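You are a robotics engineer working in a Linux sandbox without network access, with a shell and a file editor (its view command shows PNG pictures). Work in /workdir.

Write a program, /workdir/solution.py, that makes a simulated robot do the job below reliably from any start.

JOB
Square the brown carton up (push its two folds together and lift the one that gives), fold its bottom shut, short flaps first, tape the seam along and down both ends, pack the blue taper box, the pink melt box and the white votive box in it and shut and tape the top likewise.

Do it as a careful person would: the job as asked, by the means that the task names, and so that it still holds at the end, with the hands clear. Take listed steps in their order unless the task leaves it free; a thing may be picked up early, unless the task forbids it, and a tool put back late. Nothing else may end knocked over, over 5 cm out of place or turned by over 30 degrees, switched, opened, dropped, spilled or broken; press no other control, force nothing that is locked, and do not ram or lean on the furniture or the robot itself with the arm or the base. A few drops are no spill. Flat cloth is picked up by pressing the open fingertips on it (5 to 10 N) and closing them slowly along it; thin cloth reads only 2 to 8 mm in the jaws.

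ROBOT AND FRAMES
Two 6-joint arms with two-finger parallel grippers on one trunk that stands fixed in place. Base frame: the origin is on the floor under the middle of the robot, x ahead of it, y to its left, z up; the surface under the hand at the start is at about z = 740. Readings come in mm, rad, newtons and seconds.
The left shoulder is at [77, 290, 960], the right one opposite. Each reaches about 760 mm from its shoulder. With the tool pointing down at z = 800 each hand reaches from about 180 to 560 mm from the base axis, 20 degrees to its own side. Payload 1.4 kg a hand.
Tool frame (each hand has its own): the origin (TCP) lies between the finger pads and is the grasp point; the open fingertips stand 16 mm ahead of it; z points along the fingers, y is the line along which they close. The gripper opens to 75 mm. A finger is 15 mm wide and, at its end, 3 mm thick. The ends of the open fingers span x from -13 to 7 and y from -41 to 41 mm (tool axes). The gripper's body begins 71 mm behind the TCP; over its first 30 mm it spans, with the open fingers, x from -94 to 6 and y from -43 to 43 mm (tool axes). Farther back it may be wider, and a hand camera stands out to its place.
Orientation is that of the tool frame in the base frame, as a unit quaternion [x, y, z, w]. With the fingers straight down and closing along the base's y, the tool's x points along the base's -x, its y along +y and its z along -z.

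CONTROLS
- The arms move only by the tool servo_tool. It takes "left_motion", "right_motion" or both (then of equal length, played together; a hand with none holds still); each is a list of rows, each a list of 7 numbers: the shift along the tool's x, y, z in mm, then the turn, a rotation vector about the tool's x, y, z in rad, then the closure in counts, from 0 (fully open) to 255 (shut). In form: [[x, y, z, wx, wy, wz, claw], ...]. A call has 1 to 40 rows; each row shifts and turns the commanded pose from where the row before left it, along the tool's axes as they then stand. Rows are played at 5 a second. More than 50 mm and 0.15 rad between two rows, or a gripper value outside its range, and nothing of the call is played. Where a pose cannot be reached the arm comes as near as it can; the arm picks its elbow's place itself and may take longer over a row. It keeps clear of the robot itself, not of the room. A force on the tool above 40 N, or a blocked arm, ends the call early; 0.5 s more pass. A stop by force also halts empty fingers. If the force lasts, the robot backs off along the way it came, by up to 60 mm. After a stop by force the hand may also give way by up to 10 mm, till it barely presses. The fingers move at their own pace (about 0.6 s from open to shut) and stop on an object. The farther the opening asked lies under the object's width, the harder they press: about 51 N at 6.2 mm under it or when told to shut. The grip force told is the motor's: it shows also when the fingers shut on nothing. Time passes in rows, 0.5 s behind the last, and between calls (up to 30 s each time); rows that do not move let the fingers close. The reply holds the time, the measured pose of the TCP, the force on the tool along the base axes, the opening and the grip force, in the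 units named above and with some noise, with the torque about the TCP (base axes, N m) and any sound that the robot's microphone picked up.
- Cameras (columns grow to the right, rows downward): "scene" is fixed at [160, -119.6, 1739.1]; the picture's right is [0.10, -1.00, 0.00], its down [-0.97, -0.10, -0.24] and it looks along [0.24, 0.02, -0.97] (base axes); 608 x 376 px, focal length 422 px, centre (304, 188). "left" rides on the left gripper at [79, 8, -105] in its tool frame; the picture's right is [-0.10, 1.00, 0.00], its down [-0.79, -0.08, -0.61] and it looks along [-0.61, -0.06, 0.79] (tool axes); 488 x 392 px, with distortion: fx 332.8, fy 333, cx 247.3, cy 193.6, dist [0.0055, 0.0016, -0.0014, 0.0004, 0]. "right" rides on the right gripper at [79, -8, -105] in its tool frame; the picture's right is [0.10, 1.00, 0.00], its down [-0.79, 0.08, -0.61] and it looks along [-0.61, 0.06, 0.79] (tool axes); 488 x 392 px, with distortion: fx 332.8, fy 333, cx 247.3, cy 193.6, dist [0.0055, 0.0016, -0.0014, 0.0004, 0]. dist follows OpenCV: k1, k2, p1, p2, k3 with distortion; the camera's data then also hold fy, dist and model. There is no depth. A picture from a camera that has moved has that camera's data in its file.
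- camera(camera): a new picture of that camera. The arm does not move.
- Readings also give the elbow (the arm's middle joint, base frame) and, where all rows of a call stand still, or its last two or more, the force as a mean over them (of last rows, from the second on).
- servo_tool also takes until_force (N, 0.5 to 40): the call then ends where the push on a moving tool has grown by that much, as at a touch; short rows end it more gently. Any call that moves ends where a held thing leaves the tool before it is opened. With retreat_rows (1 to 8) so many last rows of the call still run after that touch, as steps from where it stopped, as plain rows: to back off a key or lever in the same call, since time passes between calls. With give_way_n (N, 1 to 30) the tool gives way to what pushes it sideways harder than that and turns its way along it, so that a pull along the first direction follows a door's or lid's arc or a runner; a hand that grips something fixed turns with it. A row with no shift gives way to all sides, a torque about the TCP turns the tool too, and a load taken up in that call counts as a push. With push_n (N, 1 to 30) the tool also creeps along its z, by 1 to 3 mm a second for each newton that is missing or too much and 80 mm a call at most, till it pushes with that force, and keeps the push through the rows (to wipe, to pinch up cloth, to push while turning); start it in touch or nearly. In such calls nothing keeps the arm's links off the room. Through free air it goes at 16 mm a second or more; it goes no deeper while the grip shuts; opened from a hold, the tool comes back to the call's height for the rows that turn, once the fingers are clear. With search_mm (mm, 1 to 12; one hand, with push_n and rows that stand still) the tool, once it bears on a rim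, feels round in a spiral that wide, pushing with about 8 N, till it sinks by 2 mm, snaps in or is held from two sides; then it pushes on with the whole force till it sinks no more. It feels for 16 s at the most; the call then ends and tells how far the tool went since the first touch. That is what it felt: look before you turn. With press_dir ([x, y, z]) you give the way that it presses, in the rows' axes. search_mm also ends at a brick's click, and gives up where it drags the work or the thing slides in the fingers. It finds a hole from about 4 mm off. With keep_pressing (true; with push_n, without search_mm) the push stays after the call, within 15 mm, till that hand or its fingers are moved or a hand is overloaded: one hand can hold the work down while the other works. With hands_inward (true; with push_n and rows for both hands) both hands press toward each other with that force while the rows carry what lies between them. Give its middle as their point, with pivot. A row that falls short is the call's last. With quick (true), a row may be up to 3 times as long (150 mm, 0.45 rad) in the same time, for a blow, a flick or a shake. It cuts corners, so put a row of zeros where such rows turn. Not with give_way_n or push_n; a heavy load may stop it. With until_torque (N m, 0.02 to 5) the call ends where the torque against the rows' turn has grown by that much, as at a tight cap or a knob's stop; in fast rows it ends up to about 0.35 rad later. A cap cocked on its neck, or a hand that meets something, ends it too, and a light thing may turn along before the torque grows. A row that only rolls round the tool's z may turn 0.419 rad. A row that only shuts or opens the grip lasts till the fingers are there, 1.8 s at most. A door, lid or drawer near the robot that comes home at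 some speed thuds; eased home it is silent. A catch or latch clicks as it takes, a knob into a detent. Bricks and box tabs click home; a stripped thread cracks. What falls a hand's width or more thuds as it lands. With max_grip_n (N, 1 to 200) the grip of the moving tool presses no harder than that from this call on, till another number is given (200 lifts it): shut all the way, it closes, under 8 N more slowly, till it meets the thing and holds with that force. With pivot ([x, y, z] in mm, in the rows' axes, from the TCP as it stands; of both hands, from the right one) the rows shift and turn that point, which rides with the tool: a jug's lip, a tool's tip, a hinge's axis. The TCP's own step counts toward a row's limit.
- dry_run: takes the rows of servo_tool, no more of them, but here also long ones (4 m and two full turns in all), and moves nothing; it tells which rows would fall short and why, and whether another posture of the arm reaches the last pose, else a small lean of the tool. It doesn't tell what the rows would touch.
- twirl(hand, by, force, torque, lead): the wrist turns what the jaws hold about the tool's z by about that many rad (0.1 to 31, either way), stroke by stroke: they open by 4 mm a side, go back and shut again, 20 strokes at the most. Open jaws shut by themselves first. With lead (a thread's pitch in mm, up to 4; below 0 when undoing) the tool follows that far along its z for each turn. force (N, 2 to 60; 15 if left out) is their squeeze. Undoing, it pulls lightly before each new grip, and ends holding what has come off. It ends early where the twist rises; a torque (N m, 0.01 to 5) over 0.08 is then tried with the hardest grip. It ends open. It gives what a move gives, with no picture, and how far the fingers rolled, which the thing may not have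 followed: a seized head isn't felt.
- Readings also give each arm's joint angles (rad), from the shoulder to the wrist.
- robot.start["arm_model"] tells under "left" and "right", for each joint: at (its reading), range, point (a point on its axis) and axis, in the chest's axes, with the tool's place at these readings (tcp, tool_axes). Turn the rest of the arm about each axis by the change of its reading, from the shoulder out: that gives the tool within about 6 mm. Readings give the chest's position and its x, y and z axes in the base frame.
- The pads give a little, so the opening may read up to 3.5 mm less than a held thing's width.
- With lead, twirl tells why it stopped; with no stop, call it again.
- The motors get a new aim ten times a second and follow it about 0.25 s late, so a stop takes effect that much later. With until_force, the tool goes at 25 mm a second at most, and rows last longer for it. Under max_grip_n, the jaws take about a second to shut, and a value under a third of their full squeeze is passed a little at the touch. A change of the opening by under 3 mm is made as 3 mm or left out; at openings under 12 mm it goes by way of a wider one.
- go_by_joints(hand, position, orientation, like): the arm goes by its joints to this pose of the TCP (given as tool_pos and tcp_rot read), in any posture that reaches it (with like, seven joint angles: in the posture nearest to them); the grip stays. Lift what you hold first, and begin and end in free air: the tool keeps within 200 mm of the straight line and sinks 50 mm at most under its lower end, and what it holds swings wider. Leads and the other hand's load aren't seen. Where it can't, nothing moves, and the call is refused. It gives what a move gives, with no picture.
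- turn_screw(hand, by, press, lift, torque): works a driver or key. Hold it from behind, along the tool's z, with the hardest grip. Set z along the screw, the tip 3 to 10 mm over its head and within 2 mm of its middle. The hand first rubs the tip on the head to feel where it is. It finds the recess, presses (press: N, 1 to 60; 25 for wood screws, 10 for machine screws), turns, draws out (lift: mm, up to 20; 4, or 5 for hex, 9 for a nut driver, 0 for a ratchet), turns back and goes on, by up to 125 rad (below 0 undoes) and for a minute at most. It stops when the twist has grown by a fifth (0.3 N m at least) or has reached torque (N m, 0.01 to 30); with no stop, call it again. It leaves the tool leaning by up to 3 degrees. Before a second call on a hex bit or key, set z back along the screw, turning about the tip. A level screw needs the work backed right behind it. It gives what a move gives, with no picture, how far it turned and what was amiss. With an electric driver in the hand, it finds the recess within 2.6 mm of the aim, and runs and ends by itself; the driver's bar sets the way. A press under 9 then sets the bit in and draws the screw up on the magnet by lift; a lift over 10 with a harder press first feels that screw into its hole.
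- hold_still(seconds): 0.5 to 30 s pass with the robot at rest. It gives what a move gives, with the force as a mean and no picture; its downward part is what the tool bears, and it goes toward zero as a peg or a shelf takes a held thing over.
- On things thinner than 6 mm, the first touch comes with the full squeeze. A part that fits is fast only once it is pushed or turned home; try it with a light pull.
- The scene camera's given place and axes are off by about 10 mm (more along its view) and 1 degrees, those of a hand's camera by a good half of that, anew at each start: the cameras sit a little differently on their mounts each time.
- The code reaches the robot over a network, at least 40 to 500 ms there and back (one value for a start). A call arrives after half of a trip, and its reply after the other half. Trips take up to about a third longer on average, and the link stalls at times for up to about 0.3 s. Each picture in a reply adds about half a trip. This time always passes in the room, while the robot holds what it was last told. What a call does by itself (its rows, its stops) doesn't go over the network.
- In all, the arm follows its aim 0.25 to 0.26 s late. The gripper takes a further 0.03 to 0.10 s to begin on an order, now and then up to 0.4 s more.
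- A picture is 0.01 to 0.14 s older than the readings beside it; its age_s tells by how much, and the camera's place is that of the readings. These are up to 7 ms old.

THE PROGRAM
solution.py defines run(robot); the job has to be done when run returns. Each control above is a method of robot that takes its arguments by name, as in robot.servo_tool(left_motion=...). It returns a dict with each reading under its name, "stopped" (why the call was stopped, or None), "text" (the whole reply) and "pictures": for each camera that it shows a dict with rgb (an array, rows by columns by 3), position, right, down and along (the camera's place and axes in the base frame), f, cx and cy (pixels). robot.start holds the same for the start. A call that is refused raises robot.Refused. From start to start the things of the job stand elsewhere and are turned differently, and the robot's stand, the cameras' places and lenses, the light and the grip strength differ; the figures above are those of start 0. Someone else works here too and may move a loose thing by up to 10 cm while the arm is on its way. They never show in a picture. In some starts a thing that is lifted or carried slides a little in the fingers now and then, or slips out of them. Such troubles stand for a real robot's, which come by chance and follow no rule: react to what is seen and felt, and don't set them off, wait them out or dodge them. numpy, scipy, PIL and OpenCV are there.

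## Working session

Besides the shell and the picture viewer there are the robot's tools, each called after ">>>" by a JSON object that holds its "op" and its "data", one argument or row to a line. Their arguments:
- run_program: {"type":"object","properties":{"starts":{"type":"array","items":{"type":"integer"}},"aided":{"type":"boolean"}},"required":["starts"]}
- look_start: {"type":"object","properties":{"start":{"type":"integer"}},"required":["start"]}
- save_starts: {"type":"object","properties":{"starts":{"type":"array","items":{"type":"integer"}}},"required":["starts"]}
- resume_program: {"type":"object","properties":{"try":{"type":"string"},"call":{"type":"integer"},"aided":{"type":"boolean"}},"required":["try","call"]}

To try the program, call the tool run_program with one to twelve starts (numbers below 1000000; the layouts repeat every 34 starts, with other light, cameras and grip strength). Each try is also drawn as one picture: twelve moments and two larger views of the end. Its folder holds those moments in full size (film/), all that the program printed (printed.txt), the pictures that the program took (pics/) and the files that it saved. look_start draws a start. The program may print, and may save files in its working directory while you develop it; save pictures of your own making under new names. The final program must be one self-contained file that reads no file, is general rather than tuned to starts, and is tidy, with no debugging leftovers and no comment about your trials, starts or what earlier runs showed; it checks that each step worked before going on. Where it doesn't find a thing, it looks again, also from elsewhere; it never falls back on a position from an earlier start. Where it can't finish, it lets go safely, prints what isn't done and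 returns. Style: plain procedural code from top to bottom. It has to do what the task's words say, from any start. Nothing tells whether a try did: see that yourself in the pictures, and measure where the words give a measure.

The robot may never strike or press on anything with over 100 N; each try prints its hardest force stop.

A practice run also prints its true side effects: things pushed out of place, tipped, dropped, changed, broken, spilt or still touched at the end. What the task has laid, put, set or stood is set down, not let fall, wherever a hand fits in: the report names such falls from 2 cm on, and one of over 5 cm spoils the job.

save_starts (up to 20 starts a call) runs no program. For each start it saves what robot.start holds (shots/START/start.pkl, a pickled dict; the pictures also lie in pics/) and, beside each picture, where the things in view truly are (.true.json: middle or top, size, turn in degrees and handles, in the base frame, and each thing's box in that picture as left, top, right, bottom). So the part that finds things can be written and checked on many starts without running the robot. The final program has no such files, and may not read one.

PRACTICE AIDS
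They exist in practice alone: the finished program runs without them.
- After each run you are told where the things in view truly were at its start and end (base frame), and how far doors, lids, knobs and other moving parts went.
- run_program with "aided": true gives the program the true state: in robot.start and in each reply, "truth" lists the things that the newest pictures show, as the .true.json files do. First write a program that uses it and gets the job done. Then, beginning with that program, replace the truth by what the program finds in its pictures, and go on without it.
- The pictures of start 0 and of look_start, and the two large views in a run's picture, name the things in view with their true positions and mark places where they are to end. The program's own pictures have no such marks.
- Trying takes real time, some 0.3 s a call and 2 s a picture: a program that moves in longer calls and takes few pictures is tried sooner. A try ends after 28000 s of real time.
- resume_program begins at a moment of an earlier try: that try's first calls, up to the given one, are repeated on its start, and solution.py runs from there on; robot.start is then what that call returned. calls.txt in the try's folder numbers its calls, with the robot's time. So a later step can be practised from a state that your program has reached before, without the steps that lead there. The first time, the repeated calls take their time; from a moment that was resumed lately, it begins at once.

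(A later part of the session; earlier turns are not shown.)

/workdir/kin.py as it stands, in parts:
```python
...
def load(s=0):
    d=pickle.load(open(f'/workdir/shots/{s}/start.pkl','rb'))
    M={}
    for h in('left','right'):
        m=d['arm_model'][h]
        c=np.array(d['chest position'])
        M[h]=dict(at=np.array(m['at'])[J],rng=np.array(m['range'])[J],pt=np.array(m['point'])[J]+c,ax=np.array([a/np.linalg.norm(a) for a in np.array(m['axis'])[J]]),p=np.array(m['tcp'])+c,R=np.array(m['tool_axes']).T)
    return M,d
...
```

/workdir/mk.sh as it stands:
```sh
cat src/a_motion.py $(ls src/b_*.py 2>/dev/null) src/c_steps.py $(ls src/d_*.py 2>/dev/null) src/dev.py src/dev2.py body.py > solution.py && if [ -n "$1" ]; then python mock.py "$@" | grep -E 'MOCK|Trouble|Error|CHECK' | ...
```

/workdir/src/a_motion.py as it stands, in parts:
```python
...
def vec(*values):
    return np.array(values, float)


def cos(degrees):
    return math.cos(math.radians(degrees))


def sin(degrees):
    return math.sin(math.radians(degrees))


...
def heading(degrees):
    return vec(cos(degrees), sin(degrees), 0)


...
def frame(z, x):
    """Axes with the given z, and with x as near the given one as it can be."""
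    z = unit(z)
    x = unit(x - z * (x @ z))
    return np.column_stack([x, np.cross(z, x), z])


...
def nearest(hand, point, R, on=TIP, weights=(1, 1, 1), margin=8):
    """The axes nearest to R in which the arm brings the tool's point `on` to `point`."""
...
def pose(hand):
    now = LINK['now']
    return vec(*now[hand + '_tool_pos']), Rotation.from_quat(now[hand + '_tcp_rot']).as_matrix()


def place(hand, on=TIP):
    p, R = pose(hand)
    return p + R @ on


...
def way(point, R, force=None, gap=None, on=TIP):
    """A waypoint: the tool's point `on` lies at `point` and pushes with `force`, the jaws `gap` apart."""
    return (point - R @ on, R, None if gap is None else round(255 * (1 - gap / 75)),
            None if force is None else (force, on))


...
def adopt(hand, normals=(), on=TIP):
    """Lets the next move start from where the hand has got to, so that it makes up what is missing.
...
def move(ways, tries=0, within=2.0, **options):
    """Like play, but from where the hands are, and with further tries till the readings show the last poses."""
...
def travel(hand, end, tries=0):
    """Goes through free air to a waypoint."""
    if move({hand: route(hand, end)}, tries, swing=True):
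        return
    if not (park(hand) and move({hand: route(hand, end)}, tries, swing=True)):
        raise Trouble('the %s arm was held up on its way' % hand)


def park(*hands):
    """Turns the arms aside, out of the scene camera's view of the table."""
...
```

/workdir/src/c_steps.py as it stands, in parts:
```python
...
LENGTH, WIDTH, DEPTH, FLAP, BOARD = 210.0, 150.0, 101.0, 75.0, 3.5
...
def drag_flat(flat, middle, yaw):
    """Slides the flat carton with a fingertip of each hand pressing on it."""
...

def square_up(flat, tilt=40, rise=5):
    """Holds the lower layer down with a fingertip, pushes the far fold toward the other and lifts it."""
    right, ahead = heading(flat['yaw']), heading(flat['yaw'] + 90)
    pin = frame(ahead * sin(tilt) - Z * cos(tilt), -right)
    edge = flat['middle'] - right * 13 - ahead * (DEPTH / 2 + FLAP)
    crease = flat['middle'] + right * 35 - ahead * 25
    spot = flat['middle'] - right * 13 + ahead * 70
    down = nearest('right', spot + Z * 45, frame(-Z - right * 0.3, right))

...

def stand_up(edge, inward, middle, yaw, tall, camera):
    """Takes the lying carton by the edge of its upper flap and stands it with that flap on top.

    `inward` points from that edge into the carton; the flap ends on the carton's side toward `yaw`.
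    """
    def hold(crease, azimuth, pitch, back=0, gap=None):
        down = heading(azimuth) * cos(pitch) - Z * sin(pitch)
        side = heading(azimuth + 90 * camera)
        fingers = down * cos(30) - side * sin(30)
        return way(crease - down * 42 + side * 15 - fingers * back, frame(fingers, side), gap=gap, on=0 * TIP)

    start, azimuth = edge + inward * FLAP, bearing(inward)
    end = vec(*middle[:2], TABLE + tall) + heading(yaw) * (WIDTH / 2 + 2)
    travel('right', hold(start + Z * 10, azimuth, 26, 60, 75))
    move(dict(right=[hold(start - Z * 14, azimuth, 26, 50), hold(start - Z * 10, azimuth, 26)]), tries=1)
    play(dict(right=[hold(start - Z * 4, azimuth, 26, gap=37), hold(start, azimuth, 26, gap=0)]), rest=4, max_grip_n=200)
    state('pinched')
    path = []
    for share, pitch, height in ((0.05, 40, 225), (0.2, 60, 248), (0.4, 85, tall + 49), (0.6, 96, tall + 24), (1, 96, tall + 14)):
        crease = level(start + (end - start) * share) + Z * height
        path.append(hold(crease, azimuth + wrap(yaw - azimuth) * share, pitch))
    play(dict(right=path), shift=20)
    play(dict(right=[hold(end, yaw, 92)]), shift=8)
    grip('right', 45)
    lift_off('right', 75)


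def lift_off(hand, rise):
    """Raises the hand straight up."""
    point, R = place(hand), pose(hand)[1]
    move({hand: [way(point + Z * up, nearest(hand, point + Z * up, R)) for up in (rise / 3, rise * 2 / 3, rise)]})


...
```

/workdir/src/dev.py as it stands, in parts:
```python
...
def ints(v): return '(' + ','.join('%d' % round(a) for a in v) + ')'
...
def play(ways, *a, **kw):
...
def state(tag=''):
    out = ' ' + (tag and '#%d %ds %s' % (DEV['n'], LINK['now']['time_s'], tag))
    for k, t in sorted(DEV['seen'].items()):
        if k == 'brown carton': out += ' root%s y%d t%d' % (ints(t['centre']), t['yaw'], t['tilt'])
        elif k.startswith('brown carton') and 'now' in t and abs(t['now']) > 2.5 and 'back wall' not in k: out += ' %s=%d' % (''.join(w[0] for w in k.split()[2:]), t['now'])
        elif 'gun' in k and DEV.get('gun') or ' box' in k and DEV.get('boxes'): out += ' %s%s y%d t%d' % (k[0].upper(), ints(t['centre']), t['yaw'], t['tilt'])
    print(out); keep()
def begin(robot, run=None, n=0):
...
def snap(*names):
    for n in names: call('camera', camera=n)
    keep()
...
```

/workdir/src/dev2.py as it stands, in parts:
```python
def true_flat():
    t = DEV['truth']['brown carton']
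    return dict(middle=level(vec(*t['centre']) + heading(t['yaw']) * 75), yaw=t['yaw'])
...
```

```bash
cd /workdir && python - <<'EOF'
import json
t=json.load(open('shots/18/pics/000_scene.true.json')) if False else None
import glob
for f in sorted(glob.glob('shots/0/pics/*true.json'))+sorted(glob.glob('shots/23/pics/*true.json')):
    d=json.load(open(f))
    print(f)
    for x in (d if isinstance(d,list) else d.get('things',[])):
        if 'carton' in x['name']: print('  ',{k:v for k,v in x.items() if k not in('box',)})
EOF
ls runs/053*/pics | head -40
```

```text
shots/0/pics/000_left.true.json
   {'name': 'brown carton', 'centre': [378.0, -105.0, 742.0], 'size': [210.0, 101.0, 4.0], 'yaw': -90.0, 'tilt': 0, 'foot_top_z': [740.0, 743.0]}
   {'name': 'brown carton inside', 'top': [333.0, -105.0, 818.0], 'size': [198.0, 138.0], 'yaw': -90.0}
   {'name': 'brown carton left bottom flap', 'centre': [293.0, -75.0, 748.0], 'handles': [[263.0, -99.0, 749.0]], 'moves': 'turns', 'axis': [0.0, -1.0, 0.03], 'pivot': [331.0, -75.0, 748.0], 'now': 0.0, 'shut_open': [90.0, 0.0]}
   {'name': 'brown carton front bottom flap', 'centre': [289.0, -105.0, 742.0], 'handles': [[259.0, -71.0, 742.0]], 'moves': 'turns', 'axis': [0.0, 1.0, 0.0], 'pivot': [327.0, -105.0, 742.0], 'now': 0.0, 'shut_open': [90.0, 0.0]}
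   {'name': 'brown carton left wall', 'centre': [378.0, -75.0, 748.0], 'moves': 'turns', 'axis': [-1.0, 0.0, 0.0], 'pivot': [378.0, -150.0, 749.0], 'now': 2.0, 'shut_open': [90.0, 0.0]}
   {'name': 'brown carton back bottom flap', 'centre': [289.0, -255.0, 751.0], 'handles': [[259.0, -289.0, 751.0]], 'moves': 'turns', 'axis': [0.0, -1.0, 0.0], 'pivot': [327.0, -255.0, 751.0], 'now': 0.0, 'shut_open': [90.0, 0.0]}
   {'name': 'brown carton back wall', 'centre': [378.0, -255.0, 751.0], 'moves': 'turns', 'axis': [-1.0, 0.0, 0.0], 'pivot': [378.0, -360.0, 749.0], 'now': 178.0, 'shut_open': [90.0, 0.0]}
   {'name': 'brown carton left top flap', 'centre': [463.0, -75.0, 748.0], 'handles': [[493.0, -75.0, 748.0]], 'moves': 'turns', 'axis': [0.0, 1.0, -0.03], 'pivot': [425.0, -75.0, 748.0], 'now': 0.0, 'shut_open': [90.0, 0.0]}
   {'name': 'brown carton front top flap', 'centre': [467.0, -105.0, 742.0], 'handles': [[497.0, -105.0, 742.0]], 'moves': 'turns', 'axis': [0.0, -1.0, 0.0], 'pivot': [429.0, -105.0, 742.0], 'now': 0.0, 'shut_open': [90.0, 0.0]}
   {'name': 'brown carton back top flap', 'centre': [467.0, -255.0, 751.0], 'handles': [[497.0, -255.0, 751.0]], 'moves': 'turns', 'axis': [0.0, 1.0, 0.0], 'pivot': [429.0, -255.0, 751.0], 'now': 0.0, 'shut_open': [90.0, 0.0]}
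shots/0/pics/000_right.true.json
   {'name': 'brown carton', 'centre': [378.0, -105.0, 742.0], 'size': [210.0, 101.0, 4.0], 'yaw': -90.0, 'tilt': 0, 'foot_top_z': [740.0, 743.0]}
   {'name': 'brown carton inside', 'top': [333.0, -105.0, 818.0], 'size': [198.0, 138.0], 'yaw': -90.0}
   {'name': 'brown carton left bottom flap', 'centre': [293.0, -75.0, 748.0], 'handles': [[263.0, -99.0, 749.0]], 'moves': 'turns', 'axis': [0.0, -1.0, 0.03], 'pivot': [331.0, -75.0, 748.0], 'now': 0.0, 'shut_open': [90.0, 0.0]}
   {'name': 'brown carton front bottom flap', 'centre': [289.0, -105.0, 742.0], 'handles': [[259.0, -71.0, 742.0]], 'moves': 'turns', 'axis': [0.0, 1.0, 0.0], 'pivot': [327.0, -105.0, 742.0], 'now': 0.0, 'shut_open': [90.0, 0.0]}
   {'name': 'brown carton left wall', 'centre': [378.0, -75.0, 748.0], 'moves': 'turns', 'axis': [-1.0, 0.0, 0.0], 'pivot': [378.0, -150.0, 749.0], 'now': 2.0, 'shut_open': [90.0, 0.0]}
   {'name': 'brown carton back bottom flap', 'centre': [289.0, -255.0, 751.0], 'handles': [[259.0, -289.0, 751.0]], 'moves': 'turns', 'axis': [0.0, -1.0, 0.0], 'pivot': [327.0, -255.0, 751.0], 'now': 0.0, 'shut_open': [90.0, 0.0]}
   {'name': 'brown carton back wall', 'centre': [378.0, -255.0, 751.0], 'moves': 'turns', 'axis': [-1.0, 0.0, 0.0], 'pivot': [378.0, -360.0, 749.0], 'now': 178.0, 'shut_open': [90.0, 0.0]}
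   {'name': 'brown carton left top flap', 'centre': [463.0, -75.0, 748.0], 'handles': [[493.0, -75.0, 748.0]], 'moves': 'turns', 'axis': [0.0, 1.0, -0.03], 'pivot': [425.0, -75.0, 748.0], 'now': 0.0, 'shut_open': [90.0, 0.0]}
   {'name': 'brown carton front top flap', 'centre': [467.0, -105.0, 742.0], 'handles': [[497.0, -105.0, 742.0]], 'moves': 'turns', 'axis': [0.0, -1.0, 0.0], 'pivot': [429.0, -105.0, 742.0], 'now': 0.0, 'shut_open': [90.0, 0.0]}
   {'name': 'brown carton back top flap', 'centre': [467.0, -255.0, 751.0], 'handles': [[497.0, -255.0, 751.0]], 'moves': 'turns', 'axis': [0.0, 1.0, 0.0], 'pivot': [429.0, -255.0, 751.0], 'now': 0.0, 'shut_open': [90.0, 0.0]}
shots/0/pics/000_scene.true.json
   {'name': 'brown carton', 'centre': [378.0, -105.0, 742.0], 'size': [210.0, 101.0, 4.0], 'yaw': -90.0, 'tilt': 0, 'foot_top_z': [740.0, 743.0]}
   {'name': 'brown carton inside', 'top': [333.0, -105.0, 818.0], 'size': [198.0, 138.0], 'yaw': -90.0}
   {'name': 'brown carton left bottom flap', 'centre': [293.0, -75.0, 748.0], 'handles': [[263.0, -99.0, 749.0]], 'moves': 'turns', 'axis': [0.0, -1.0, 0.03], 'pivot': [331.0, -75.0, 748.0], 'now': 0.0, 'shut_open': [90.0, 0.0]}
   {'name': 'brown carton front bottom flap', 'centre': [289.0, -105.0, 742.0], 'handles': [[259.0, -71.0, 742.0]], 'moves': 'turns', 'axis': [0.0, 1.0, 0.0], 'pivot': [327.0, -105.0, 742.0], 'now': 0.0, 'shut_open': [90.0, 0.0]}
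   {'name': 'brown carton left wall', 'centre': [378.0, -75.0, 748.0], 'moves': 'turns', 'axis': [-1.0, 0.0, 0.0], 'pivot': [378.0, -150.0, 749.0], 'now': 2.0, 'shut_open': [90.0, 0.0]}
   {'name': 'brown carton back bottom flap', 'centre': [289.0, -255.0, 751.0], 'handles': [[259.0, -289.0, 751.0]], 'moves': 'turns', 'axis': [0.0, -1.0, 0.0], 'pivot': [327.0, -255.0, 751.0], 'now': 0.0, 'shut_open': [90.0, 0.0]}
   {'name': 'brown carton back wall', 'centre': [378.0, -255.0, 751.0], 'moves': 'turns', 'axis': [-1.0, 0.0, 0.0], 'pivot': [378.0, -360.0, 749.0], 'now': 178.0, 'shut_open': [90.0, 0.0]}
   {'name': 'brown carton left top flap', 'centre': [463.0, -75.0, 748.0], 'handles': [[493.0, -75.0, 748.0]], 'moves': 'turns', 'axis': [0.0, 1.0, -0.03], 'pivot': [425.0, -75.0, 748.0], 'now': 0.0, 'shut_open': [90.0, 0.0]}
   {'name': 'brown carton front top flap', 'centre': [467.0, -105.0, 742.0], 'handles': [[497.0, -105.0, 742.0]], 'moves': 'turns', 'axis': [0.0, -1.0, 0.0], 'pivot': [429.0, -105.0, 742.0], 'now': 0.0, 'shut_open': [90.0, 0.0]}
   {'name': 'brown carton back top flap', 'centre': [467.0, -255.0, 751.0], 'handles': [[497.0, -255.0, 751.0]], 'moves': 'turns', 'axis': [0.0, 1.0, 0.0], 'pivot': [429.0, -255.0, 751.0], 'now': 0.0, 'shut_open': [90.0, 0.0]}
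shots/23/pics/000_left.true.json
   {'name': 'brown carton', 'centre': [411.0, -144.0, 742.0], 'size': [210.0, 101.0, 4.0], 'yaw': -12.0, 'tilt': 0, 'foot_top_z': [740.0, 743.0]}
   {'name': 'brown carton inside', 'top': [402.0, -188.0, 818.0], 'size': [198.0, 138.0], 'yaw': -12.0}
   {'name': 'brown carton left bottom flap', 'centre': [364.0, -221.0, 748.0], 'handles': [[381.0, -255.0, 749.0]], 'moves': 'turns', 'axis': [0.98, -0.21, 0.03], 'pivot': [372.0, -183.0, 748.0], 'now': 0.0, 'shut_open': [90.0, 0.0]}
   {'name': 'brown carton left wall', 'centre': [382.0, -138.0, 748.0], 'moves': 'turns', 'axis': [-0.21, -0.98, 0.0], 'pivot': [455.0, -154.0, 749.0], 'now': 2.0, 'shut_open': [90.0, 0.0]}
   {'name': 'brown carton front bottom flap', 'centre': [392.0, -231.0, 742.0], 'handles': [[353.0, -253.0, 742.0]], 'moves': 'turns', 'axis': [-0.98, 0.21, 0.0], 'pivot': [401.0, -193.0, 742.0], 'now': 0.1, 'shut_open': [90.0, 0.0]}
   {'name': 'brown carton left top flap', 'centre': [400.0, -55.0, 748.0], 'handles': [[407.0, -26.0, 748.0]], 'moves': 'turns', 'axis': [-0.98, 0.21, -0.03], 'pivot': [392.0, -92.0, 748.0], 'now': 0.0, 'shut_open': [90.0, 0.0]}
   {'name': 'brown carton front top flap', 'centre': [430.0, -57.0, 742.0], 'handles': [[437.0, -28.0, 742.0]], 'moves': 'turns', 'axis': [0.98, -0.21, 0.0], 'pivot': [422.0, -95.0, 742.0], 'now': 0.0, 'shut_open': [90.0, 0.0]}
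   {'name': 'brown carton back bottom flap', 'centre': [539.0, -263.0, 751.0], 'handles': [[566.0, -299.0, 751.0]], 'moves': 'turns', 'axis': [0.98, -0.21, 0.0], 'pivot': [547.0, -226.0, 751.0], 'now': 0.0, 'shut_open': [90.0, 0.0]}
   {'name': 'brown carton back wall', 'centre': [558.0, -176.0, 751.0], 'moves': 'turns', 'axis': [-0.21, -0.98, 0.0], 'pivot': [660.0, -199.0, 749.0], 'now': 178.0, 'shut_open': [90.0, 0.0]}
   {'name': 'brown carton back top flap', 'centre': [577.0, -89.0, 751.0], 'handles': [[583.0, -60.0, 751.0]], 'moves': 'turns', 'axis': [-0.98, 0.21, 0.0], 'pivot': [569.0, -127.0, 751.0], 'now': 0.0, 'shut_open': [90.0, 0.0]}
shots/23/pics/000_right.true.json
   {'name': 'brown carton', 'centre': [411.0, -144.0, 742.0], 'size': [210.0, 101.0, 4.0], 'yaw': -12.0, 'tilt': 0, 'foot_top_z': [740.0, 743.0]}
   {'name': 'brown carton inside', 'top': [402.0, -188.0, 818.0], 'size': [198.0, 138.0], 'yaw': -12.0}
   {'name': 'brown carton left bottom flap', 'centre': [364.0, -221.0, 748.0], 'handles': [[381.0, -255.0, 749.0]], 'moves': 'turns', 'axis': [0.98, -0.21, 0.03], 'pivot': [372.0, -183.0, 748.0], 'now': 0.0, 'shut_open': [90.0, 0.0]}
   {'name': 'brown carton left wall', 'centre': [382.0, -138.0, 748.0], 'moves': 'turns', 'axis': [-0.21, -0.98, 0.0], 'pivot': [455.0, -154.0, 749.0], 'now': 2.0, 'shut_open': [90.0, 0.0]}
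   {'name': 'brown carton front bottom flap', 'centre': [392.0, -231.0, 742.0], 'handles': [[353.0, -253.0, 742.0]], 'moves': 'turns', 'axis': [-0.98, 0.21, 0.0], 'pivot': [401.0, -193.0, 742.0], 'now': 0.1, 'shut_open': [90.0, 0.0]}
   {'name': 'brown carton left top flap', 'centre': [400.0, -55.0, 748.0], 'handles': [[407.0, -26.0, 748.0]], 'moves': 'turns', 'axis': [-0.98, 0.21, -0.03], 'pivot': [392.0, -92.0, 748.0], 'now': 0.0, 'shut_open': [90.0, 0.0]}
   {'name': 'brown carton front top flap', 'centre': [430.0, -57.0, 742.0], 'handles': [[437.0, -28.0, 742.0]], 'moves': 'turns', 'axis': [0.98, -0.21, 0.0], 'pivot': [422.0, -95.0, 742.0], 'now': 0.0, 'shut_open': [90.0, 0.0]}
   {'name': 'brown carton back bottom flap', 'centre': [539.0, -263.0, 751.0], 'handles': [[566.0, -299.0, 751.0]], 'moves': 'turns', 'axis': [0.98, -0.21, 0.0], 'pivot': [547.0, -226.0, 751.0], 'now': 0.0, 'shut_open': [90.0, 0.0]}
   {'name': 'brown carton back wall', 'centre': [558.0, -176.0, 751.0], 'moves': 'turns', 'axis': [-0.21, -0.98, 0.0], 'pivot': [660.0, -199.0, 749.0], 'now': 178.0, 'shut_open': [90.0, 0.0]}
   {'name': 'brown carton back top flap', 'centre': [577.0, -89.0, 751.0], 'handles': [[583.0, -60.0, 751.0]], 'moves': 'turns', 'axis': [-0.98, 0.21, 0.0], 'pivot': [569.0, -127.0, 751.0], 'now': 0.0, 'shut_open': [90.0, 0.0]}
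shots/23/pics/000_scene.true.json
   {'name': 'brown carton', 'centre': [411.0, -144.0, 742.0], 'size': [210.0, 101.0, 4.0], 'yaw': -12.0, 'tilt': 0, 'foot_top_z': [740.0, 743.0]}
   {'name': 'brown carton inside', 'top': [402.0, -188.0, 818.0], 'size': [198.0, 138.0], 'yaw': -12.0}
   {'name': 'brown carton left bottom flap', 'centre': [364.0, -221.0, 748.0], 'handles': [[381.0, -255.0, 749.0]], 'moves': 'turns', 'axis': [0.98, -0.21, 0.03], 'pivot': [372.0, -183.0, 748.0], 'now': 0.0, 'shut_open': [90.0, 0.0]}
   {'name': 'brown carton left wall', 'centre': [382.0, -138.0, 748.0], 'moves': 'turns', 'axis': [-0.21, -0.98, 0.0], 'pivot': [455.0, -154.0, 749.0], 'now': 2.0, 'shut_open': [90.0, 0.0]}
   {'name': 'brown carton front bottom flap', 'centre': [392.0, -231.0, 742.0], 'handles': [[353.0, -253.0, 742.0]], 'moves': 'turns', 'axis': [-0.98, 0.21, 0.0], 'pivot': [401.0, -193.0, 742.0], 'now': 0.1, 'shut_open': [90.0, 0.0]}
   {'name': 'brown carton left top flap', 'centre': [400.0, -55.0, 748.0], 'handles': [[407.0, -26.0, 748.0]], 'moves': 'turns', 'axis': [-0.98, 0.21, -0.03], 'pivot': [392.0, -92.0, 748.0], 'now': 0.0, 'shut_open': [90.0, 0.0]}
   {'name': 'brown carton front top flap', 'centre': [430.0, -57.0, 742.0], 'handles': [[437.0, -28.0, 742.0]], 'moves': 'turns', 'axis': [0.98, -0.21, 0.0], 'pivot': [422.0, -95.0, 742.0], 'now': 0.0, 'shut_open': [90.0, 0.0]}
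   {'name': 'brown carton back bottom flap', 'centre': [539.0, -263.0, 751.0], 'handles': [[566.0, -299.0, 751.0]], 'moves': 'turns', 'axis': [0.98, -0.21, 0.0], 'pivot': [547.0, -226.0, 751.0], 'now': 0.0, 'shut_open': [90.0, 0.0]}
   {'name': 'brown carton back wall', 'centre': [558.0, -176.0, 751.0], 'moves': 'turns', 'axis': [-0.21, -0.98, 0.0], 'pivot': [660.0, -199.0, 749.0], 'now': 178.0, 'shut_open': [90.0, 0.0]}
   {'name': 'brown carton back top flap', 'centre': [577.0, -89.0, 751.0], 'handles': [[583.0, -60.0, 751.0]], 'moves': 'turns', 'axis': [-0.98, 0.21, 0.0], 'pivot': [569.0, -127.0, 751.0], 'now': 0.0, 'shut_open': [90.0, 0.0]}
runs/053_start18/pics:
000_left.json
000_left.png
000_right.json
000_right.png
000_scene.json
000_scene.png
003_scene.json
003_scene.png
065_scene.json
065_scene.png

runs/053_start28/pics:
000_left.json
000_left.png
000_right.json
000_right.png
000_scene.json
000_scene.png
003_scene.json
003_scene.png
064_scene.json
064_scene.png

runs/053_start31/pics:
000_left.json
000_left.png
000_right.json
000_right.png
000_scene.json
000_scene.png
003_scene.json
003_scene.png
060_scene.json
060_scene.png
```

```bash
cd /workdir
python - <<'EOF'
s=open('src/c_steps.py').read()
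a=s.index("def square_up("); b=s.index("def stand_up(")
s=s[:a]+'''def pin_lower_layer(flat, tilt=9):
    """Stands the left fingertip on the strip by which the lower flap outreaches the upper one."""
    right, ahead = heading(flat['yaw']), heading(flat['yaw'] + 90)
    pin = frame(right * sin(30) - Z * cos(30) + ahead * sin(tilt), -right)
    edge = flat['middle'] - right * 80 - ahead * (DEPTH / 2 + FLAP)
    spot = flat['middle'] - right * 65 + ahead * 50
    down = nearest('right', spot + Z * 45, frame(-Z - right * 0.35, right))
    travel('right', way(spot + Z * 45, down, gap=0))
    travel('left', way(edge - ahead * 18 + Z * 50, pin, gap=0))
    move(dict(left=[way(edge - ahead * 18 + Z * 17, pin)], right=[way(spot + Z * 18, down)]), tries=1)
    foot = edge - ahead * 18 + Z * 3
    play(dict(left=[way(foot, pin, -Z * force) for force in (3, 8, 12)],
              right=[way(spot + Z * 9, down, -Z * force) for force in (3, 8, 14)]), shift=6)
    pressed = place('left')[2]
    play(dict(left=[way(foot, pin, -Z * 4), way(foot, pin, -Z * 1.5)]))
    edge[2] = place('left')[2]; print('    table', pressed, edge[2])

    def show(tag): print('    ', tag, ints(10 * vec((place('left') - edge) @ right, (place('left') - edge) @ ahead, (place('left') - edge)[2])), end=''); state()
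    adopt('left', [Z])
    play(dict(left=[way(edge - ahead * 6, pin, -Z), way(edge, pin, ahead * 2.5 - Z / 2)]), shift=4); show('at edge')
    edge = edge + ahead * ((place('left') - edge) @ ahead)
    for attempt in range(4):
        adopt('left', [ahead])
        play(dict(left=[way(edge + Z * 6.5 + ahead * 2, pin, ahead * 3)]), shift=3); show('risen')
        if abs(place('left')[2] - edge[2] - 6.5) < 1.2:
            break
    play(dict(left=[way(edge + Z * 6.5 + ahead * 5, pin, ahead * 3)]), shift=3); show('in'); snap('left')
    play(dict(left=[way(edge + Z * 3.5 + ahead * 5, pin, ahead * 3 - Z * force) for force in (2, 5, 8, 12)]), shift=3); show('pressed')
    print('    dz', place('left')[2] - pressed)
    lift_off('right', 40); show('alone')
    return 1.5 < place('left')[2] - pressed < 6.5


def square_up(flat):
    """Holds the lower layer down with a fingertip, pushes the far fold toward the other and lifts it."""
    right, ahead = heading(flat['yaw']), heading(flat['yaw'] + 90)
    crease = flat['middle'] + right * 35 - ahead * 25

    def fold(angle, force=0.0, out=0, up=0):
        radius = np.interp(angle, [0, 15, 45], [148, 148, 130]) + out
        lean = np.interp(angle, [0, 15, 60], [20, 20, 50])
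        point = crease + right * radius * cos(angle) + Z * (radius * sin(angle) + up)
        return way(point, frame(-right * sin(lean) - Z * cos(lean), -ahead), -right * force, 0)

    print(pin_lower_layer(flat))
    foot = place('left')
    def show(tag): print('    ', tag, ints(10 * (place('left') - foot)), ints(place('right')), end=''); state()
    travel('right', fold(0, out=17, up=45))
    move(dict(right=[fold(0, out=17, up=12)]), tries=1)
    play(dict(right=[fold(0, out=17, up=-2)]), shift=8); show('down')
    for part in ([fold(0, 3.5), fold(0, 3.5)], [fold(4, 3.5), fold(8, 3.5)], [fold(16, 3.5)], [fold(25, 3)], [fold(35, 2), fold(45, 1)]):
        play(dict(right=part), shift=6); show('lift')
    for first in (50, 86, 122):
        play(dict(right=[fold(angle) for angle in range(first, first + 37, 6)]), shift=12); show('arc')
    snap('scene')
    play(dict(right=[fold(angle) for angle in range(150, 59, -10)]), shift=15)
    (p, R), (q, Q) = pose('left'), pose('right')
    move(dict(left=[(p + Z * 12, R), (p + Z * 25 - ahead * 22, R), (p + Z * 90 - ahead * 30 - right * 60, R)],
              right=[(q + right * 20 + Z * 10, Q), (q + right * 40 + Z * 30, Q), (q + right * 60 + Z * 50, Q)]))


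'''+s[b:]
open('src/c_steps.py','w').write(s)
EOF
cat > body.py <<'EOF'
def body(robot):
    begin(robot); park(); snap('scene')
    drag_flat(true_flat(), vec(450, -110, 740), -90); snap('scene'); state('dragged')
    square_up(true_flat() if not os.environ.get('MOCK') else dict(middle=vec(450,-110,740),yaw=-90)); state('squared')
EOF
sh mk.sh 18
```

```text
MOCK END, time 97
```

>>> {"op": "run_program", "data": {
  "starts": [18,28,31],
  "aided": true
}}

```text
start 18: the program ran to its end; ended at 107 s after 42 calls; force stops 0; side effects: none; picture: runs/054_start18/film.png
truly, at the start (base frame, mm): brown carton middle [428.0, -55.0, 742.0], turned -90.0 degrees; blue taper box middle [398.0, 200.0, 753.0], turned 2.0 degrees; brown carton inside top [383.0, -55.0, 818.0], turned -90.0 degrees; pink melt box middle [396.0, 118.0, 757.0], turned 5.0 degrees; white votive box middle [628.0, 174.0, 760.0], turned -110.0 degrees; purple wax rosette middle [398.0, 336.0, 766.0], turned 132.0 degrees; teal wax rosette middle [458.0, 336.0, 766.0], turned -154.0 degrees; brown carton front bottom flap middle [339.0, -55.0, 742.0], turned to 0.0 degrees (shut 90.0, open 0.0); brown carton left bottom flap middle [343.0, -25.0, 748.0], turned to 0.0 degrees (shut 90.0, open 0.0); pink wax bloom middle [398.0, 394.0, 766.0], turned 95.0 degrees; brown carton back bottom flap middle [339.0, -205.0, 751.0], turned to 0.0 degrees (shut 90.0, open 0.0); plant board middle [458.0, 365.0, 750.0], turned -90.0 degrees; tall wax cactus middle [518.0, 365.0, 782.0], turned -117.0 degrees; brown carton left wall middle [428.0, -25.0, 748.0], turned to 2.0 degrees (shut 90.0, open 0.0); brown carton back wall middle [428.0, -205.0, 751.0], turned to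 178.0 degrees (shut 90.0, open 0.0); brown carton left top flap middle [513.0, -25.0, 748.0], turned to 0.0 degrees (shut 90.0, open 0.0)
truly, at the end (base frame, mm): blue taper box middle [398.0, 200.0, 753.0], turned 2.0 degrees; brown carton inside top [401.0, -36.0, 819.0], turned -89.0 degrees; pink melt box middle [396.0, 118.0, 757.0], turned 5.0 degrees; white votive box middle [628.0, 174.0, 760.0], turned -110.0 degrees; brown carton left bottom flap middle [360.0, -7.0, 748.0], turned to 0.7 degrees (shut 90.0, open 0.0); brown carton front bottom flap middle [356.0, -37.0, 742.0], turned to -0.3 degrees (shut 90.0, open 0.0); brown carton right wall middle [448.0, -216.0, 744.0], turned to 2.0 degrees (shut 90.0, open 0.0); brown carton left wall middle [445.0, -6.0, 748.0], turned to 2.0 degrees (shut 90.0, open 0.0); brown carton right bottom flap middle [363.0, -217.0, 745.0], turned to -0.0 degrees (shut 90.0, open 0.0); brown carton back wall middle [447.0, -186.0, 751.0], turned to 178.0 degrees (shut 90.0, open 0.0); brown carton back bottom flap middle [358.0, -187.0, 751.0], turned to 0.0 degrees (shut 90.0, open 0.0); brown carton right top flap middle [533.0, -215.0, 744.0], turned to 0.1 degrees (shut 90.0, open 0.0); green tape gun middle [462.0, -443.0, 769.0], turned 6.0 degrees; brown carton back top flap middle [536.0, -184.0, 751.0], turned to 0.0 degrees (shut 90.0, open 0.0); brown carton left top flap middle [530.0, -4.0, 748.0], turned to 0.0 degrees (shut 90.0, open 0.0); brown carton front top flap middle [534.0, -35.0, 742.0], turned to 0.2 degrees (shut 90.0, open 0.0)
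truly, parts that move: brown carton front bottom flap turns from 90 (shut) to 0 (open) degrees: 0 at the start, -0.3 to 0.3 on the way, -0.3 at the end; brown carton left bottom flap turns from 90 (shut) to 0 (open) degrees: 0 at the start, -1.3 to 0.7 on the way, 0.7 at the end; brown carton back bottom flap turns from 90 (shut) to 0 (open) degrees: 0 at the start, 0 to 0 on the way, 0 at the end; brown carton left wall turns from 90 (shut) to 0 (open) degrees: 2 at the start, 2 to 2 on the way, 2 at the end; brown carton back wall turns from 90 (shut) to 0 (open) degrees: 178 at the start, 178 to 178 on the way, 178 at the end; brown carton left top flap turns from 90 (shut) to 0 (open) degrees: 0 at the start, 0 to 0 on the way, 0 at the end; brown carton front top flap turns from 90 (shut) to 0 (open) degrees: 0 at the start, 0 to 0.2 on the way, 0.2 at the end; brown carton back top flap turns from 90 (shut) to 0 (open) degrees: 0 at the start, 0 to 0 on the way, 0 at the end
 #12 33s dragged root(441,-41,742) y-90 t0
    table 741.1277463467704 742.9051887273374
     at edge (21,-70,7)  root(441,-40,742) y-90 t0
     risen (32,-1,16)  root(441,-40,742) y-90 t0
     risen (11,5,41)  root(441,-40,742) y-90 t0
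     risen (6,47,78)  root(441,-40,742) y-90 t0
     risen (3,45,73)  root(441,-40,742) y-90 t0
     in (1,45,75)  root(441,-40,742) y-90 t0
     pressed (-34,36,23)  root(441,-39,742) y-90 t0
    dz 4.074948469312403
     alone (-35,36,22)  root(441,-39,742) y-90 t0
True
     down (7,0,0) (419,-318,740)  root(442,-39,742) y-90 t0
     lift (9,2,0) (413,-294,738)  root(442,-39,742) y-90 t0
     lift (26,8,0) (413,-285,756)  root(444,-36,742) y-89 t0
     lift (27,9,-1) (410,-277,777)  root(445,-36,742) y-89 t0
     lift (27,9,-1) (412,-268,796)  root(445,-36,742) y-89 t0
     lift (28,9,-1) (415,-239,828)  root(445,-36,742) y-89 t0
     arc (29,9,-2) (414,-160,860)  root(445,-36,742) y-89 t0
     arc (30,9,-2) (415,-83,847)  root(445,-36,742) y-89 t0
     arc (31,9,-2) (414,-33,788)  root(445,-36,742) y-89 t0
 #42 107s squared root(445,-36,742) y-89 t0

start 28: the program ran to its end; ended at 101 s after 41 calls; force stops 0; side effects: none; picture: runs/054_start28/film.png
truly, at the start (base frame, mm): brown carton middle [408.0, -63.0, 742.0], turned -90.0 degrees; blue taper box middle [382.0, 196.0, 753.0], turned -5.0 degrees; brown carton inside top [363.0, -63.0, 818.0], turned -90.0 degrees; pink melt box middle [396.0, 113.0, 757.0], turned -6.0 degrees; white votive box middle [555.0, 207.0, 760.0], turned 157.0 degrees; brown carton front bottom flap middle [319.0, -64.0, 742.0], turned to 0.0 degrees (shut 90.0, open 0.0); brown carton left bottom flap middle [322.0, -33.0, 748.0], turned to 0.0 degrees (shut 90.0, open 0.0); brown carton left wall middle [407.0, -33.0, 748.0], turned to 2.0 degrees (shut 90.0, open 0.0); brown carton back bottom flap middle [319.0, -213.0, 751.0], turned to 0.0 degrees (shut 90.0, open 0.0); purple wax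 rosette middle [398.0, 336.0, 766.0], turned 132.0 degrees; brown carton back wall middle [408.0, -213.0, 751.0], turned to 178.0 degrees (shut 90.0, open 0.0); teal wax rosette middle [458.0, 336.0, 766.0], turned -154.0 degrees; pink wax bloom middle [398.0, 394.0, 766.0], turned 95.0 degrees; brown carton left top flap middle [492.0, -33.0, 748.0], turned to 0.0 degrees (shut 90.0, open 0.0); brown carton front top flap middle [496.0, -63.0, 742.0], turned to 0.0 degrees (shut 90.0, open 0.0); plant board middle [458.0, 365.0, 750.0], turned -90.0 degrees
truly, at the end (base frame, mm): blue taper box middle [382.0, 196.0, 753.0], turned -5.0 degrees; brown carton inside top [405.0, -31.0, 818.0], turned -91.0 degrees; pink melt box middle [396.0, 113.0, 757.0], turned -6.0 degrees; white votive box middle [555.0, 207.0, 760.0], turned 157.0 degrees; brown carton left bottom flap middle [365.0, 0.0, 749.0], turned to -0.4 degrees (shut 90.0, open 0.0); brown carton front bottom flap middle [361.0, -30.0, 742.0], turned to 0.8 degrees (shut 90.0, open 0.0); brown carton right wall middle [447.0, -212.0, 744.0], turned to 2.0 degrees (shut 90.0, open 0.0); brown carton right bottom flap middle [362.0, -210.0, 744.0], turned to -0.0 degrees (shut 90.0, open 0.0); brown carton left wall middle [450.0, -2.0, 748.0], turned to 2.0 degrees (shut 90.0, open 0.0); brown carton back wall middle [447.0, -182.0, 751.0], turned to 178.0 degrees (shut 90.0, open 0.0); brown carton back bottom flap middle [359.0, -180.0, 751.0], turned to 0.3 degrees (shut 90.0, open 0.0); brown carton right top flap middle [532.0, -213.0, 745.0], turned to 0.4 degrees (shut 90.0, open 0.0); green tape gun middle [462.0, -443.0, 769.0], turned 6.0 degrees; brown carton back top flap middle [536.0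, -183.0, 751.0], turned to -0.0 degrees (shut 90.0, open 0.0); brown carton left top flap middle [535.0, -3.0, 748.0], turned to 0.1 degrees (shut 90.0, open 0.0); brown carton front top flap middle [539.0, -33.0, 742.0], turned to 0.3 degrees (shut 90.0, open 0.0)
truly, parts that move: brown carton front bottom flap turns from 90 (shut) to 0 (open) degrees: 0 at the start, -0.4 to 0.8 on the way, 0.8 at the end; brown carton left bottom flap turns from 90 (shut) to 0 (open) degrees: 0 at the start, -1.1 to 0.8 on the way, -0.4 at the end; brown carton left wall turns from 90 (shut) to 0 (open) degrees: 2 at the start, 2 to 2 on the way, 2 at the end; brown carton back bottom flap turns from 90 (shut) to 0 (open) degrees: 0 at the start, 0 to 0.3 on the way, 0.3 at the end; brown carton back wall turns from 90 (shut) to 0 (open) degrees: 178 at the start, 178 to 178 on the way, 178 at the end; brown carton left top flap turns from 90 (shut) to 0 (open) degrees: 0 at the start, 0 to 0.3 on the way, 0.1 at the end; brown carton front top flap turns from 90 (shut) to 0 (open) degrees: 0 at the start, 0 to 0.3 on the way, 0.3 at the end; brown carton back top flap turns from 90 (shut) to 0 (open) degrees: 0 at the start, 0 to 0 on the way, -0 at the end
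 #12 32s dragged root(443,-46,742) y-91 t0
    table 746.4722679200939 748.0424185569673
     at edge (-27,-8,13)  root(443,-46,742) y-91 t0
     risen (-24,7,23)  root(443,-46,742) y-91 t0
     risen (-21,7,26)  root(443,-46,742) y-91 t0
     risen (-18,8,30)  root(443,-46,742) y-91 t0
     risen (-15,8,45)  root(443,-46,742) y-91 t0
     in (15,45,92)  root(443,-46,742) y-91 t0
     pressed (0,23,27)  root(443,-46,742) y-91 t0
    dz 4.295135659961375
     alone (0,22,26)  root(444,-46,742) y-91 t0
True
     down (3,-1,0) (416,-320,741)  root(444,-46,742) y-91 t0
     lift (3,-1,-1) (418,-300,742)  root(444,-46,742) y-91 t0
     lift (2,-1,0) (418,-299,751)  root(444,-46,750) y-91 t4
     lift (-5,-1,1) (420,-297,771)  root(441,-43,775) y-90 t15
     lift (3,16,-31) (415,-278,798)  root(450,-32,742) y-91 t0
     lift (3,16,-31) (412,-242,830)  root(450,-32,742) y-91 t0
     arc (2,16,-31) (415,-163,864)  root(450,-32,742) y-91 t0
     arc (2,16,-31) (419,-85,854)  root(450,-32,742) y-91 t0
     arc (2,16,-31) (418,-33,792)  root(450,-32,742) y-91 t0
 #41 101s squared root(450,-32,742) y-91 t0

start 31: the program ran to its end; ended at 104 s after 41 calls; force stops 0; side effects: none; picture: runs/054_start31/film.png
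truly, at the start (base frame, mm): brown carton middle [337.0, -21.0, 742.0], turned -83.0 degrees; blue taper box middle [388.0, 248.0, 753.0], turned -7.0 degrees; brown carton inside top [293.0, -26.0, 818.0], turned -83.0 degrees; pink melt box middle [490.0, 130.0, 757.0], turned -2.0 degrees; white votive box middle [623.0, 120.0, 760.0], turned 107.0 degrees; purple wax rosette middle [398.0, 336.0, 766.0], turned 132.0 degrees; brown carton left bottom flap middle [249.0, -1.0, 748.0], turned to 0.0 degrees (shut 90.0, open 0.0); brown carton front bottom flap middle [249.0, -32.0, 742.0], turned to 0.0 degrees (shut 90.0, open 0.0); teal wax rosette middle [458.0, 336.0, 766.0], turned -154.0 degrees; brown carton left wall middle [333.0, 9.0, 748.0], turned to 2.0 degrees (shut 90.0, open 0.0); brown carton back bottom flap middle [268.0, -181.0, 751.0], turned to 0.0 degrees (shut 90.0, open 0.0); pink wax bloom middle [398.0, 394.0, 766.0], turned 95.0 degrees; brown carton back wall middle [356.0, -169.0, 751.0], turned to 178.0 degrees (shut 90.0, open 0.0); plant board middle [458.0, 365.0, 750.0], turned -90.0 degrees; tall wax cactus middle [518.0, 365.0, 782.0], turned -117.0 degrees; brown carton left top flap middle [418.0, 20.0, 748.0], turned to 0.0 degrees (shut 90.0, open 0.0)
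truly, at the end (base frame, mm): blue taper box middle [388.0, 248.0, 753.0], turned -7.0 degrees; brown carton inside top [407.0, -35.0, 819.0], turned -89.0 degrees; pink melt box middle [490.0, 130.0, 757.0], turned -2.0 degrees; white votive box middle [623.0, 120.0, 760.0], turned 107.0 degrees; brown carton left bottom flap middle [365.0, -6.0, 748.0], turned to 0.4 degrees (shut 90.0, open 0.0); brown carton front bottom flap middle [362.0, -36.0, 742.0], turned to -0.1 degrees (shut 90.0, open 0.0); brown carton right wall middle [455.0, -214.0, 744.0], turned to 2.0 degrees (shut 90.0, open 0.0); brown carton left wall middle [450.0, -4.0, 748.0], turned to 2.0 degrees (shut 90.0, open 0.0); brown carton back wall middle [455.0, -183.0, 751.0], turned to 178.0 degrees (shut 90.0, open 0.0); brown carton back bottom flap middle [366.0, -186.0, 751.0], turned to 0.0 degrees (shut 90.0, open 0.0); brown carton right top flap middle [540.0, -212.0, 744.0], turned to 0.0 degrees (shut 90.0, open 0.0); green tape gun middle [462.0, -443.0, 769.0], turned 6.0 degrees; brown carton back top flap middle [543.0, -181.0, 751.0], turned to 0.0 degrees (shut 90.0, open 0.0); brown carton left top flap middle [535.0, -2.0, 748.0], turned to 0.2 degrees (shut 90.0, open 0.0); brown carton front top flap middle [540.0, -32.0, 742.0], turned to 0.1 degrees (shut 90.0, open 0.0); purple wax rosette middle [398.0, 336.0, 766.0], turned 132.0 degrees
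truly, parts that move: brown carton left bottom flap turns from 90 (shut) to 0 (open) degrees: 0 at the start, -1.3 to 0.5 on the way, 0.4 at the end; brown carton front bottom flap turns from 90 (shut) to 0 (open) degrees: 0 at the start, -0.2 to 0.4 on the way, -0.1 at the end; brown carton left wall turns from 90 (shut) to 0 (open) degrees: 2 at the start, 2 to 2 on the way, 2 at the end; brown carton back bottom flap turns from 90 (shut) to 0 (open) degrees: 0 at the start, 0 to 0 on the way, 0 at the end; brown carton back wall turns from 90 (shut) to 0 (open) degrees: 178 at the start, 178 to 178 on the way, 178 at the end; brown carton left top flap turns from 90 (shut) to 0 (open) degrees: 0 at the start, 0 to 0.3 on the way, 0.2 at the end; brown carton front top flap turns from 90 (shut) to 0 (open) degrees: 0 at the start, 0 to 0.1 on the way, 0.1 at the end; brown carton back top flap turns from 90 (shut) to 0 (open) degrees: 0 at the start, 0 to 0 on the way, 0 at the end
 #12 33s dragged root(449,-35,742) y-89 t0
    table 745.8425589152912 747.7948883241781
     at edge (-28,-39,6)  root(449,-35,742) y-89 t0
     risen (-22,0,17)  root(449,-35,742) y-89 t0
     risen (-23,2,21)  root(449,-35,742) y-89 t0
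     risen (-20,6,34)  root(449,-35,742) y-89 t0
     risen (29,43,116)  root(450,-35,742) y-89 t0
     in (25,43,112)  root(450,-35,742) y-89 t0
     pressed (-6,20,28)  root(450,-35,742) y-89 t0
    dz 4.734535598162893
     alone (-6,18,27)  root(450,-35,742) y-89 t0
True
     down (1,0,0) (429,-311,740)  root(450,-35,742) y-89 t0
     lift (3,1,0) (429,-290,741)  root(450,-35,742) y-89 t0
     lift (7,3,0) (424,-276,758)  root(451,-34,742) y-89 t0
     lift (8,3,0) (423,-269,779)  root(451,-34,742) y-89 t0
     lift (8,3,-1) (424,-257,798)  root(451,-34,742) y-89 t0
     lift (9,3,-1) (425,-229,828)  root(451,-34,742) y-89 t0
     arc (9,3,-1) (426,-153,862)  root(451,-34,742) y-89 t0
     arc (10,3,-1) (426,-75,850)  root(451,-34,742) y-89 t0
     arc (11,3,-1) (424,-24,790)  root(451,-34,742) y-89 t0
 #41 103s squared root(451,-34,742) y-89 t0
```

```bash
cd /workdir && ls old; grep -l "def open" old/* ; grep -n -A45 "def open_" old/lib1.py | head -90
```

```text
an1.py
an2.py
body.py
body_flaps.py
body_flaps2.py
body_gun.py
lg.py
lib0.py
lib1.py
t1.py
t2.py
t3.py
t4.py
t5.py
tv.py
```

```bash
cd /workdir && grep -n "^def " old/lib1.py old/lib0.py old/body_flaps.py | cut -c1-120; ls runs/021_start18 runs/020_start18; grep -n -i -B2 -A28 "def square\|def erect\|def unfold" old/lib1.py | head -80
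```

```text
old/lib1.py:2:def stroke(h, name, end=90, s=0):
old/lib1.py:20:def roof(s=-55, tilt=35):
old/lib1.py:28:def gunframe():
old/lib1.py:31:def hold(tau, cam, L=195, up=0):
old/lib1.py:33:def onto(o, G, H, back=0):
old/lib1.py:36:def inuse(P, s, al):
old/lib1.py:39:def tape_setup():
old/lib0.py:11:def V(*a): return np.array(a, float)
old/lib0.py:12:def unit(v):
old/lib0.py:14:def frame(z, x):
old/lib0.py:17:def rodr(a, t):
old/lib0.py:20:def rot(axis, deg):
old/lib0.py:22:def rotvec(R): return Rot.from_matrix(R).as_rotvec()
old/lib0.py:24:def fk(h, q):
old/lib0.py:31:def ik(h, p, R, q0, it=40):
old/lib0.py:43:def solve(h, p, R, q0):
old/lib0.py:50:def joints(h): return np.array(S['last'][h + '_joint angles'])[JOINTS]
old/lib0.py:51:def pose(h):
old/lib0.py:56:def begin(robot, run=None, n=0):
old/lib0.py:75:def keep():
old/lib0.py:79:def call(name, **kw):
old/lib0.py:85:def notes(r):
old/lib0.py:87:def between(a, b, t):
old/lib0.py:89:def order(h, q, side, force=None):
old/lib0.py:98:def blend(a, b, t):
old/lib0.py:102:def resync(h):
old/lib0.py:105:def resync_on(h, point, normal):
old/lib0.py:110:def goal(h): return S['hand'][h]['goal']
old/lib0.py:111:def spans(a, b, step, turn):
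old/lib0.py:113:def play(ways, step=30, turn=0.11, quiet=False, free=False, rest=0, swing=False, **kw):
old/lib0.py:170:def ints(v): return '(' + ','.join('%d' % round(a) for a in v) + ')'
old/lib0.py:171:def move(h, p=None, R=None, claw=None, **kw):
old/lib0.py:173:def go(ways, tol=2.0, tries=2, **kw):
old/lib0.py:183:def push(p, R, f=None, claw=None):
old/lib0.py:185:def tip(p, R):
old/lib0.py:188:def grip(h, claw, n=4, **kw):
old/lib0.py:190:def look(c):
old/lib0.py:194:def aim(h, target, direction, dist, xdir):
old/lib0.py:199:def tell(*names):
old/lib0.py:203:def state(tag=''):
old/lib0.py:211:def ang(n): return S['truth'].get('brown carton ' + n, {}).get('now')
old/lib0.py:212:def dry(ways):
old/lib0.py:221:def tipat(h):
old/lib0.py:223:def settle(h, p, R, tol=1.0, tries=5, log=False):
old/lib0.py:245:def cosd(a): return math.cos(math.radians(a))
old/lib0.py:246:def sind(a): return math.sin(math.radians(a))
old/lib0.py:247:def side_pose(h, c, e, psi, out=0, f=0, g=30, claw=0, cam=1):
old/lib0.py:252:def both(*rows):
old/lib0.py:254:def lying():
old/lib0.py:257:def standing():
old/lib0.py:260:def lean(h, p, tilt, x, az=None):
old/lib0.py:265:def nearest(h, p, R, point=TIP, w=(1, 1, 0.5), margin=8):
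old/lib0.py:279:def hinges():
old/lib0.py:284:def pinch_pose(h, hinge, m, b, r=60, s=0, skew=None):
old/lib0.py:289:def park(h):
old/lib0.py:293:def along(h, hinge, m):
old/lib0.py:296:def outline(h, q, held=()):
old/lib0.py:303:def clearance(h, q, blocks, held=()):
old/lib0.py:309:def raised(h, q, dz):
old/lib0.py:319:def travel(h, p, R, claw=None, blocks=None, held=(), want=25, tries=1):
old/lib0.py:330:def park(h):
old/lib0.py:332:def carton_block():
old/body_flaps.py:1:def prebend(h, name, top=48, skew=30, s=15, lever=150, M=0.45, b0=0):
old/body_flaps.py:12:def hook(h, name, steps, s=0):
old/body_flaps.py:22:def roof(s=-55):
old/body_flaps.py:30:def run(robot):
runs/020_start18:
calls.txt
film
film.png
log.pkl
pics
printed.txt
solution.py
states.pkl

runs/021_start18:
calls.txt
film
film.png
log.pkl
pics
printed.txt
solution.py
states.pkl
```

```bash
cd /workdir && sed -n '/^def run/,$p' runs/017_start18/solution.py | cut -c1-200 | head -50
```

```text
def run(robot):
    begin(robot)
    O = V(50, 50, 0)
    RL = rot(Y, -25) @ rot(Z, -90) @ DOWN; RR = rot(X, 15) @ DOWN
    go({'right': [push(O + [378, -380, 900], RR, claw=255)]}, tries=0)
    go({'left': [push(O + [235, -120, 860], RL, claw=255)], 'right': [push(O + [378, -380, 850], RR, claw=255)]}, tries=0)
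    go({'left': [push(O + [235, -120, 755], RL)], 'right': [push(O + [378, -380, 755], RR)]}, tries=0)
    play({'left': [push(O + [235, -120, 738], RL, [0, 0, -2])], 'right': [push(O + [378, -380, 738], RR)]}, step=8, quiet=True)
    z0 = tipat('left')[2]; print('z0', z0)
    look('scene')
    x = 235
    for k in range(4):
        go({'left': [push(O + [x + 3, -120, z0 + 6], RL)]}, tries=0, step=5)
        settle('left', *tip(O + [x + 8, -120, z0 + 6], RL), log=True)
        for dx in (14, 20, 26):
            settle('left', *tip(O + [x + dx, -120, z0 + 6], RL), tol=1.5, tries=3, log=True)
        play({'left': [push(O + [x + 27, -120, z0 + 2], RL, [0, 0, -5])]}, step=3, rest=1, quiet=True); state()
        dz = tipat('left')[2] - z0; print('pressed', dz)
        if 0.5 < dz < 4.5: break
        x += 8
    play({'left': [push(O + [x + 27, -120, z0 + 2], RL, [0, 0, -10])]}, step=3, rest=1, quiet=True)
    x, y = S['truth']['brown carton']['centre'][:2]
    def arc(a, f=0):
        t = math.radians(a); r = np.interp(a, [0, 15, 45], [148, 148, 130]); R = rot(X, np.interp(a, [0, 15, 60], [15, 15, 50])) @ DOWN
        return push([x, y - 110 - r * math.cos(t), 740 + r * math.sin(t)], R, [0, f, 0])
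    play({'right': [arc(a, 4) for a in (0, 0, 4, 8, 16)] + [arc(25, 3), arc(35, 2), arc(45, 1)]}, step=6, rest=1); state()
    now = 45
    for top in (60, 90, 120, 145):
        play({'right': [arc(a) for a in np.arange(now, top + 1, 5)]}, step=12, rest=1); state('top %d' % top)
        if top == 90: look('scene')
        now = max(top - 70, 15)
        play({'right': [arc(a) for a in np.arange(top, now - 1, -5)]}, step=12, rest=1); state('back %d' % now)
    look('scene')
    call('hold_still', seconds=10); state()
```

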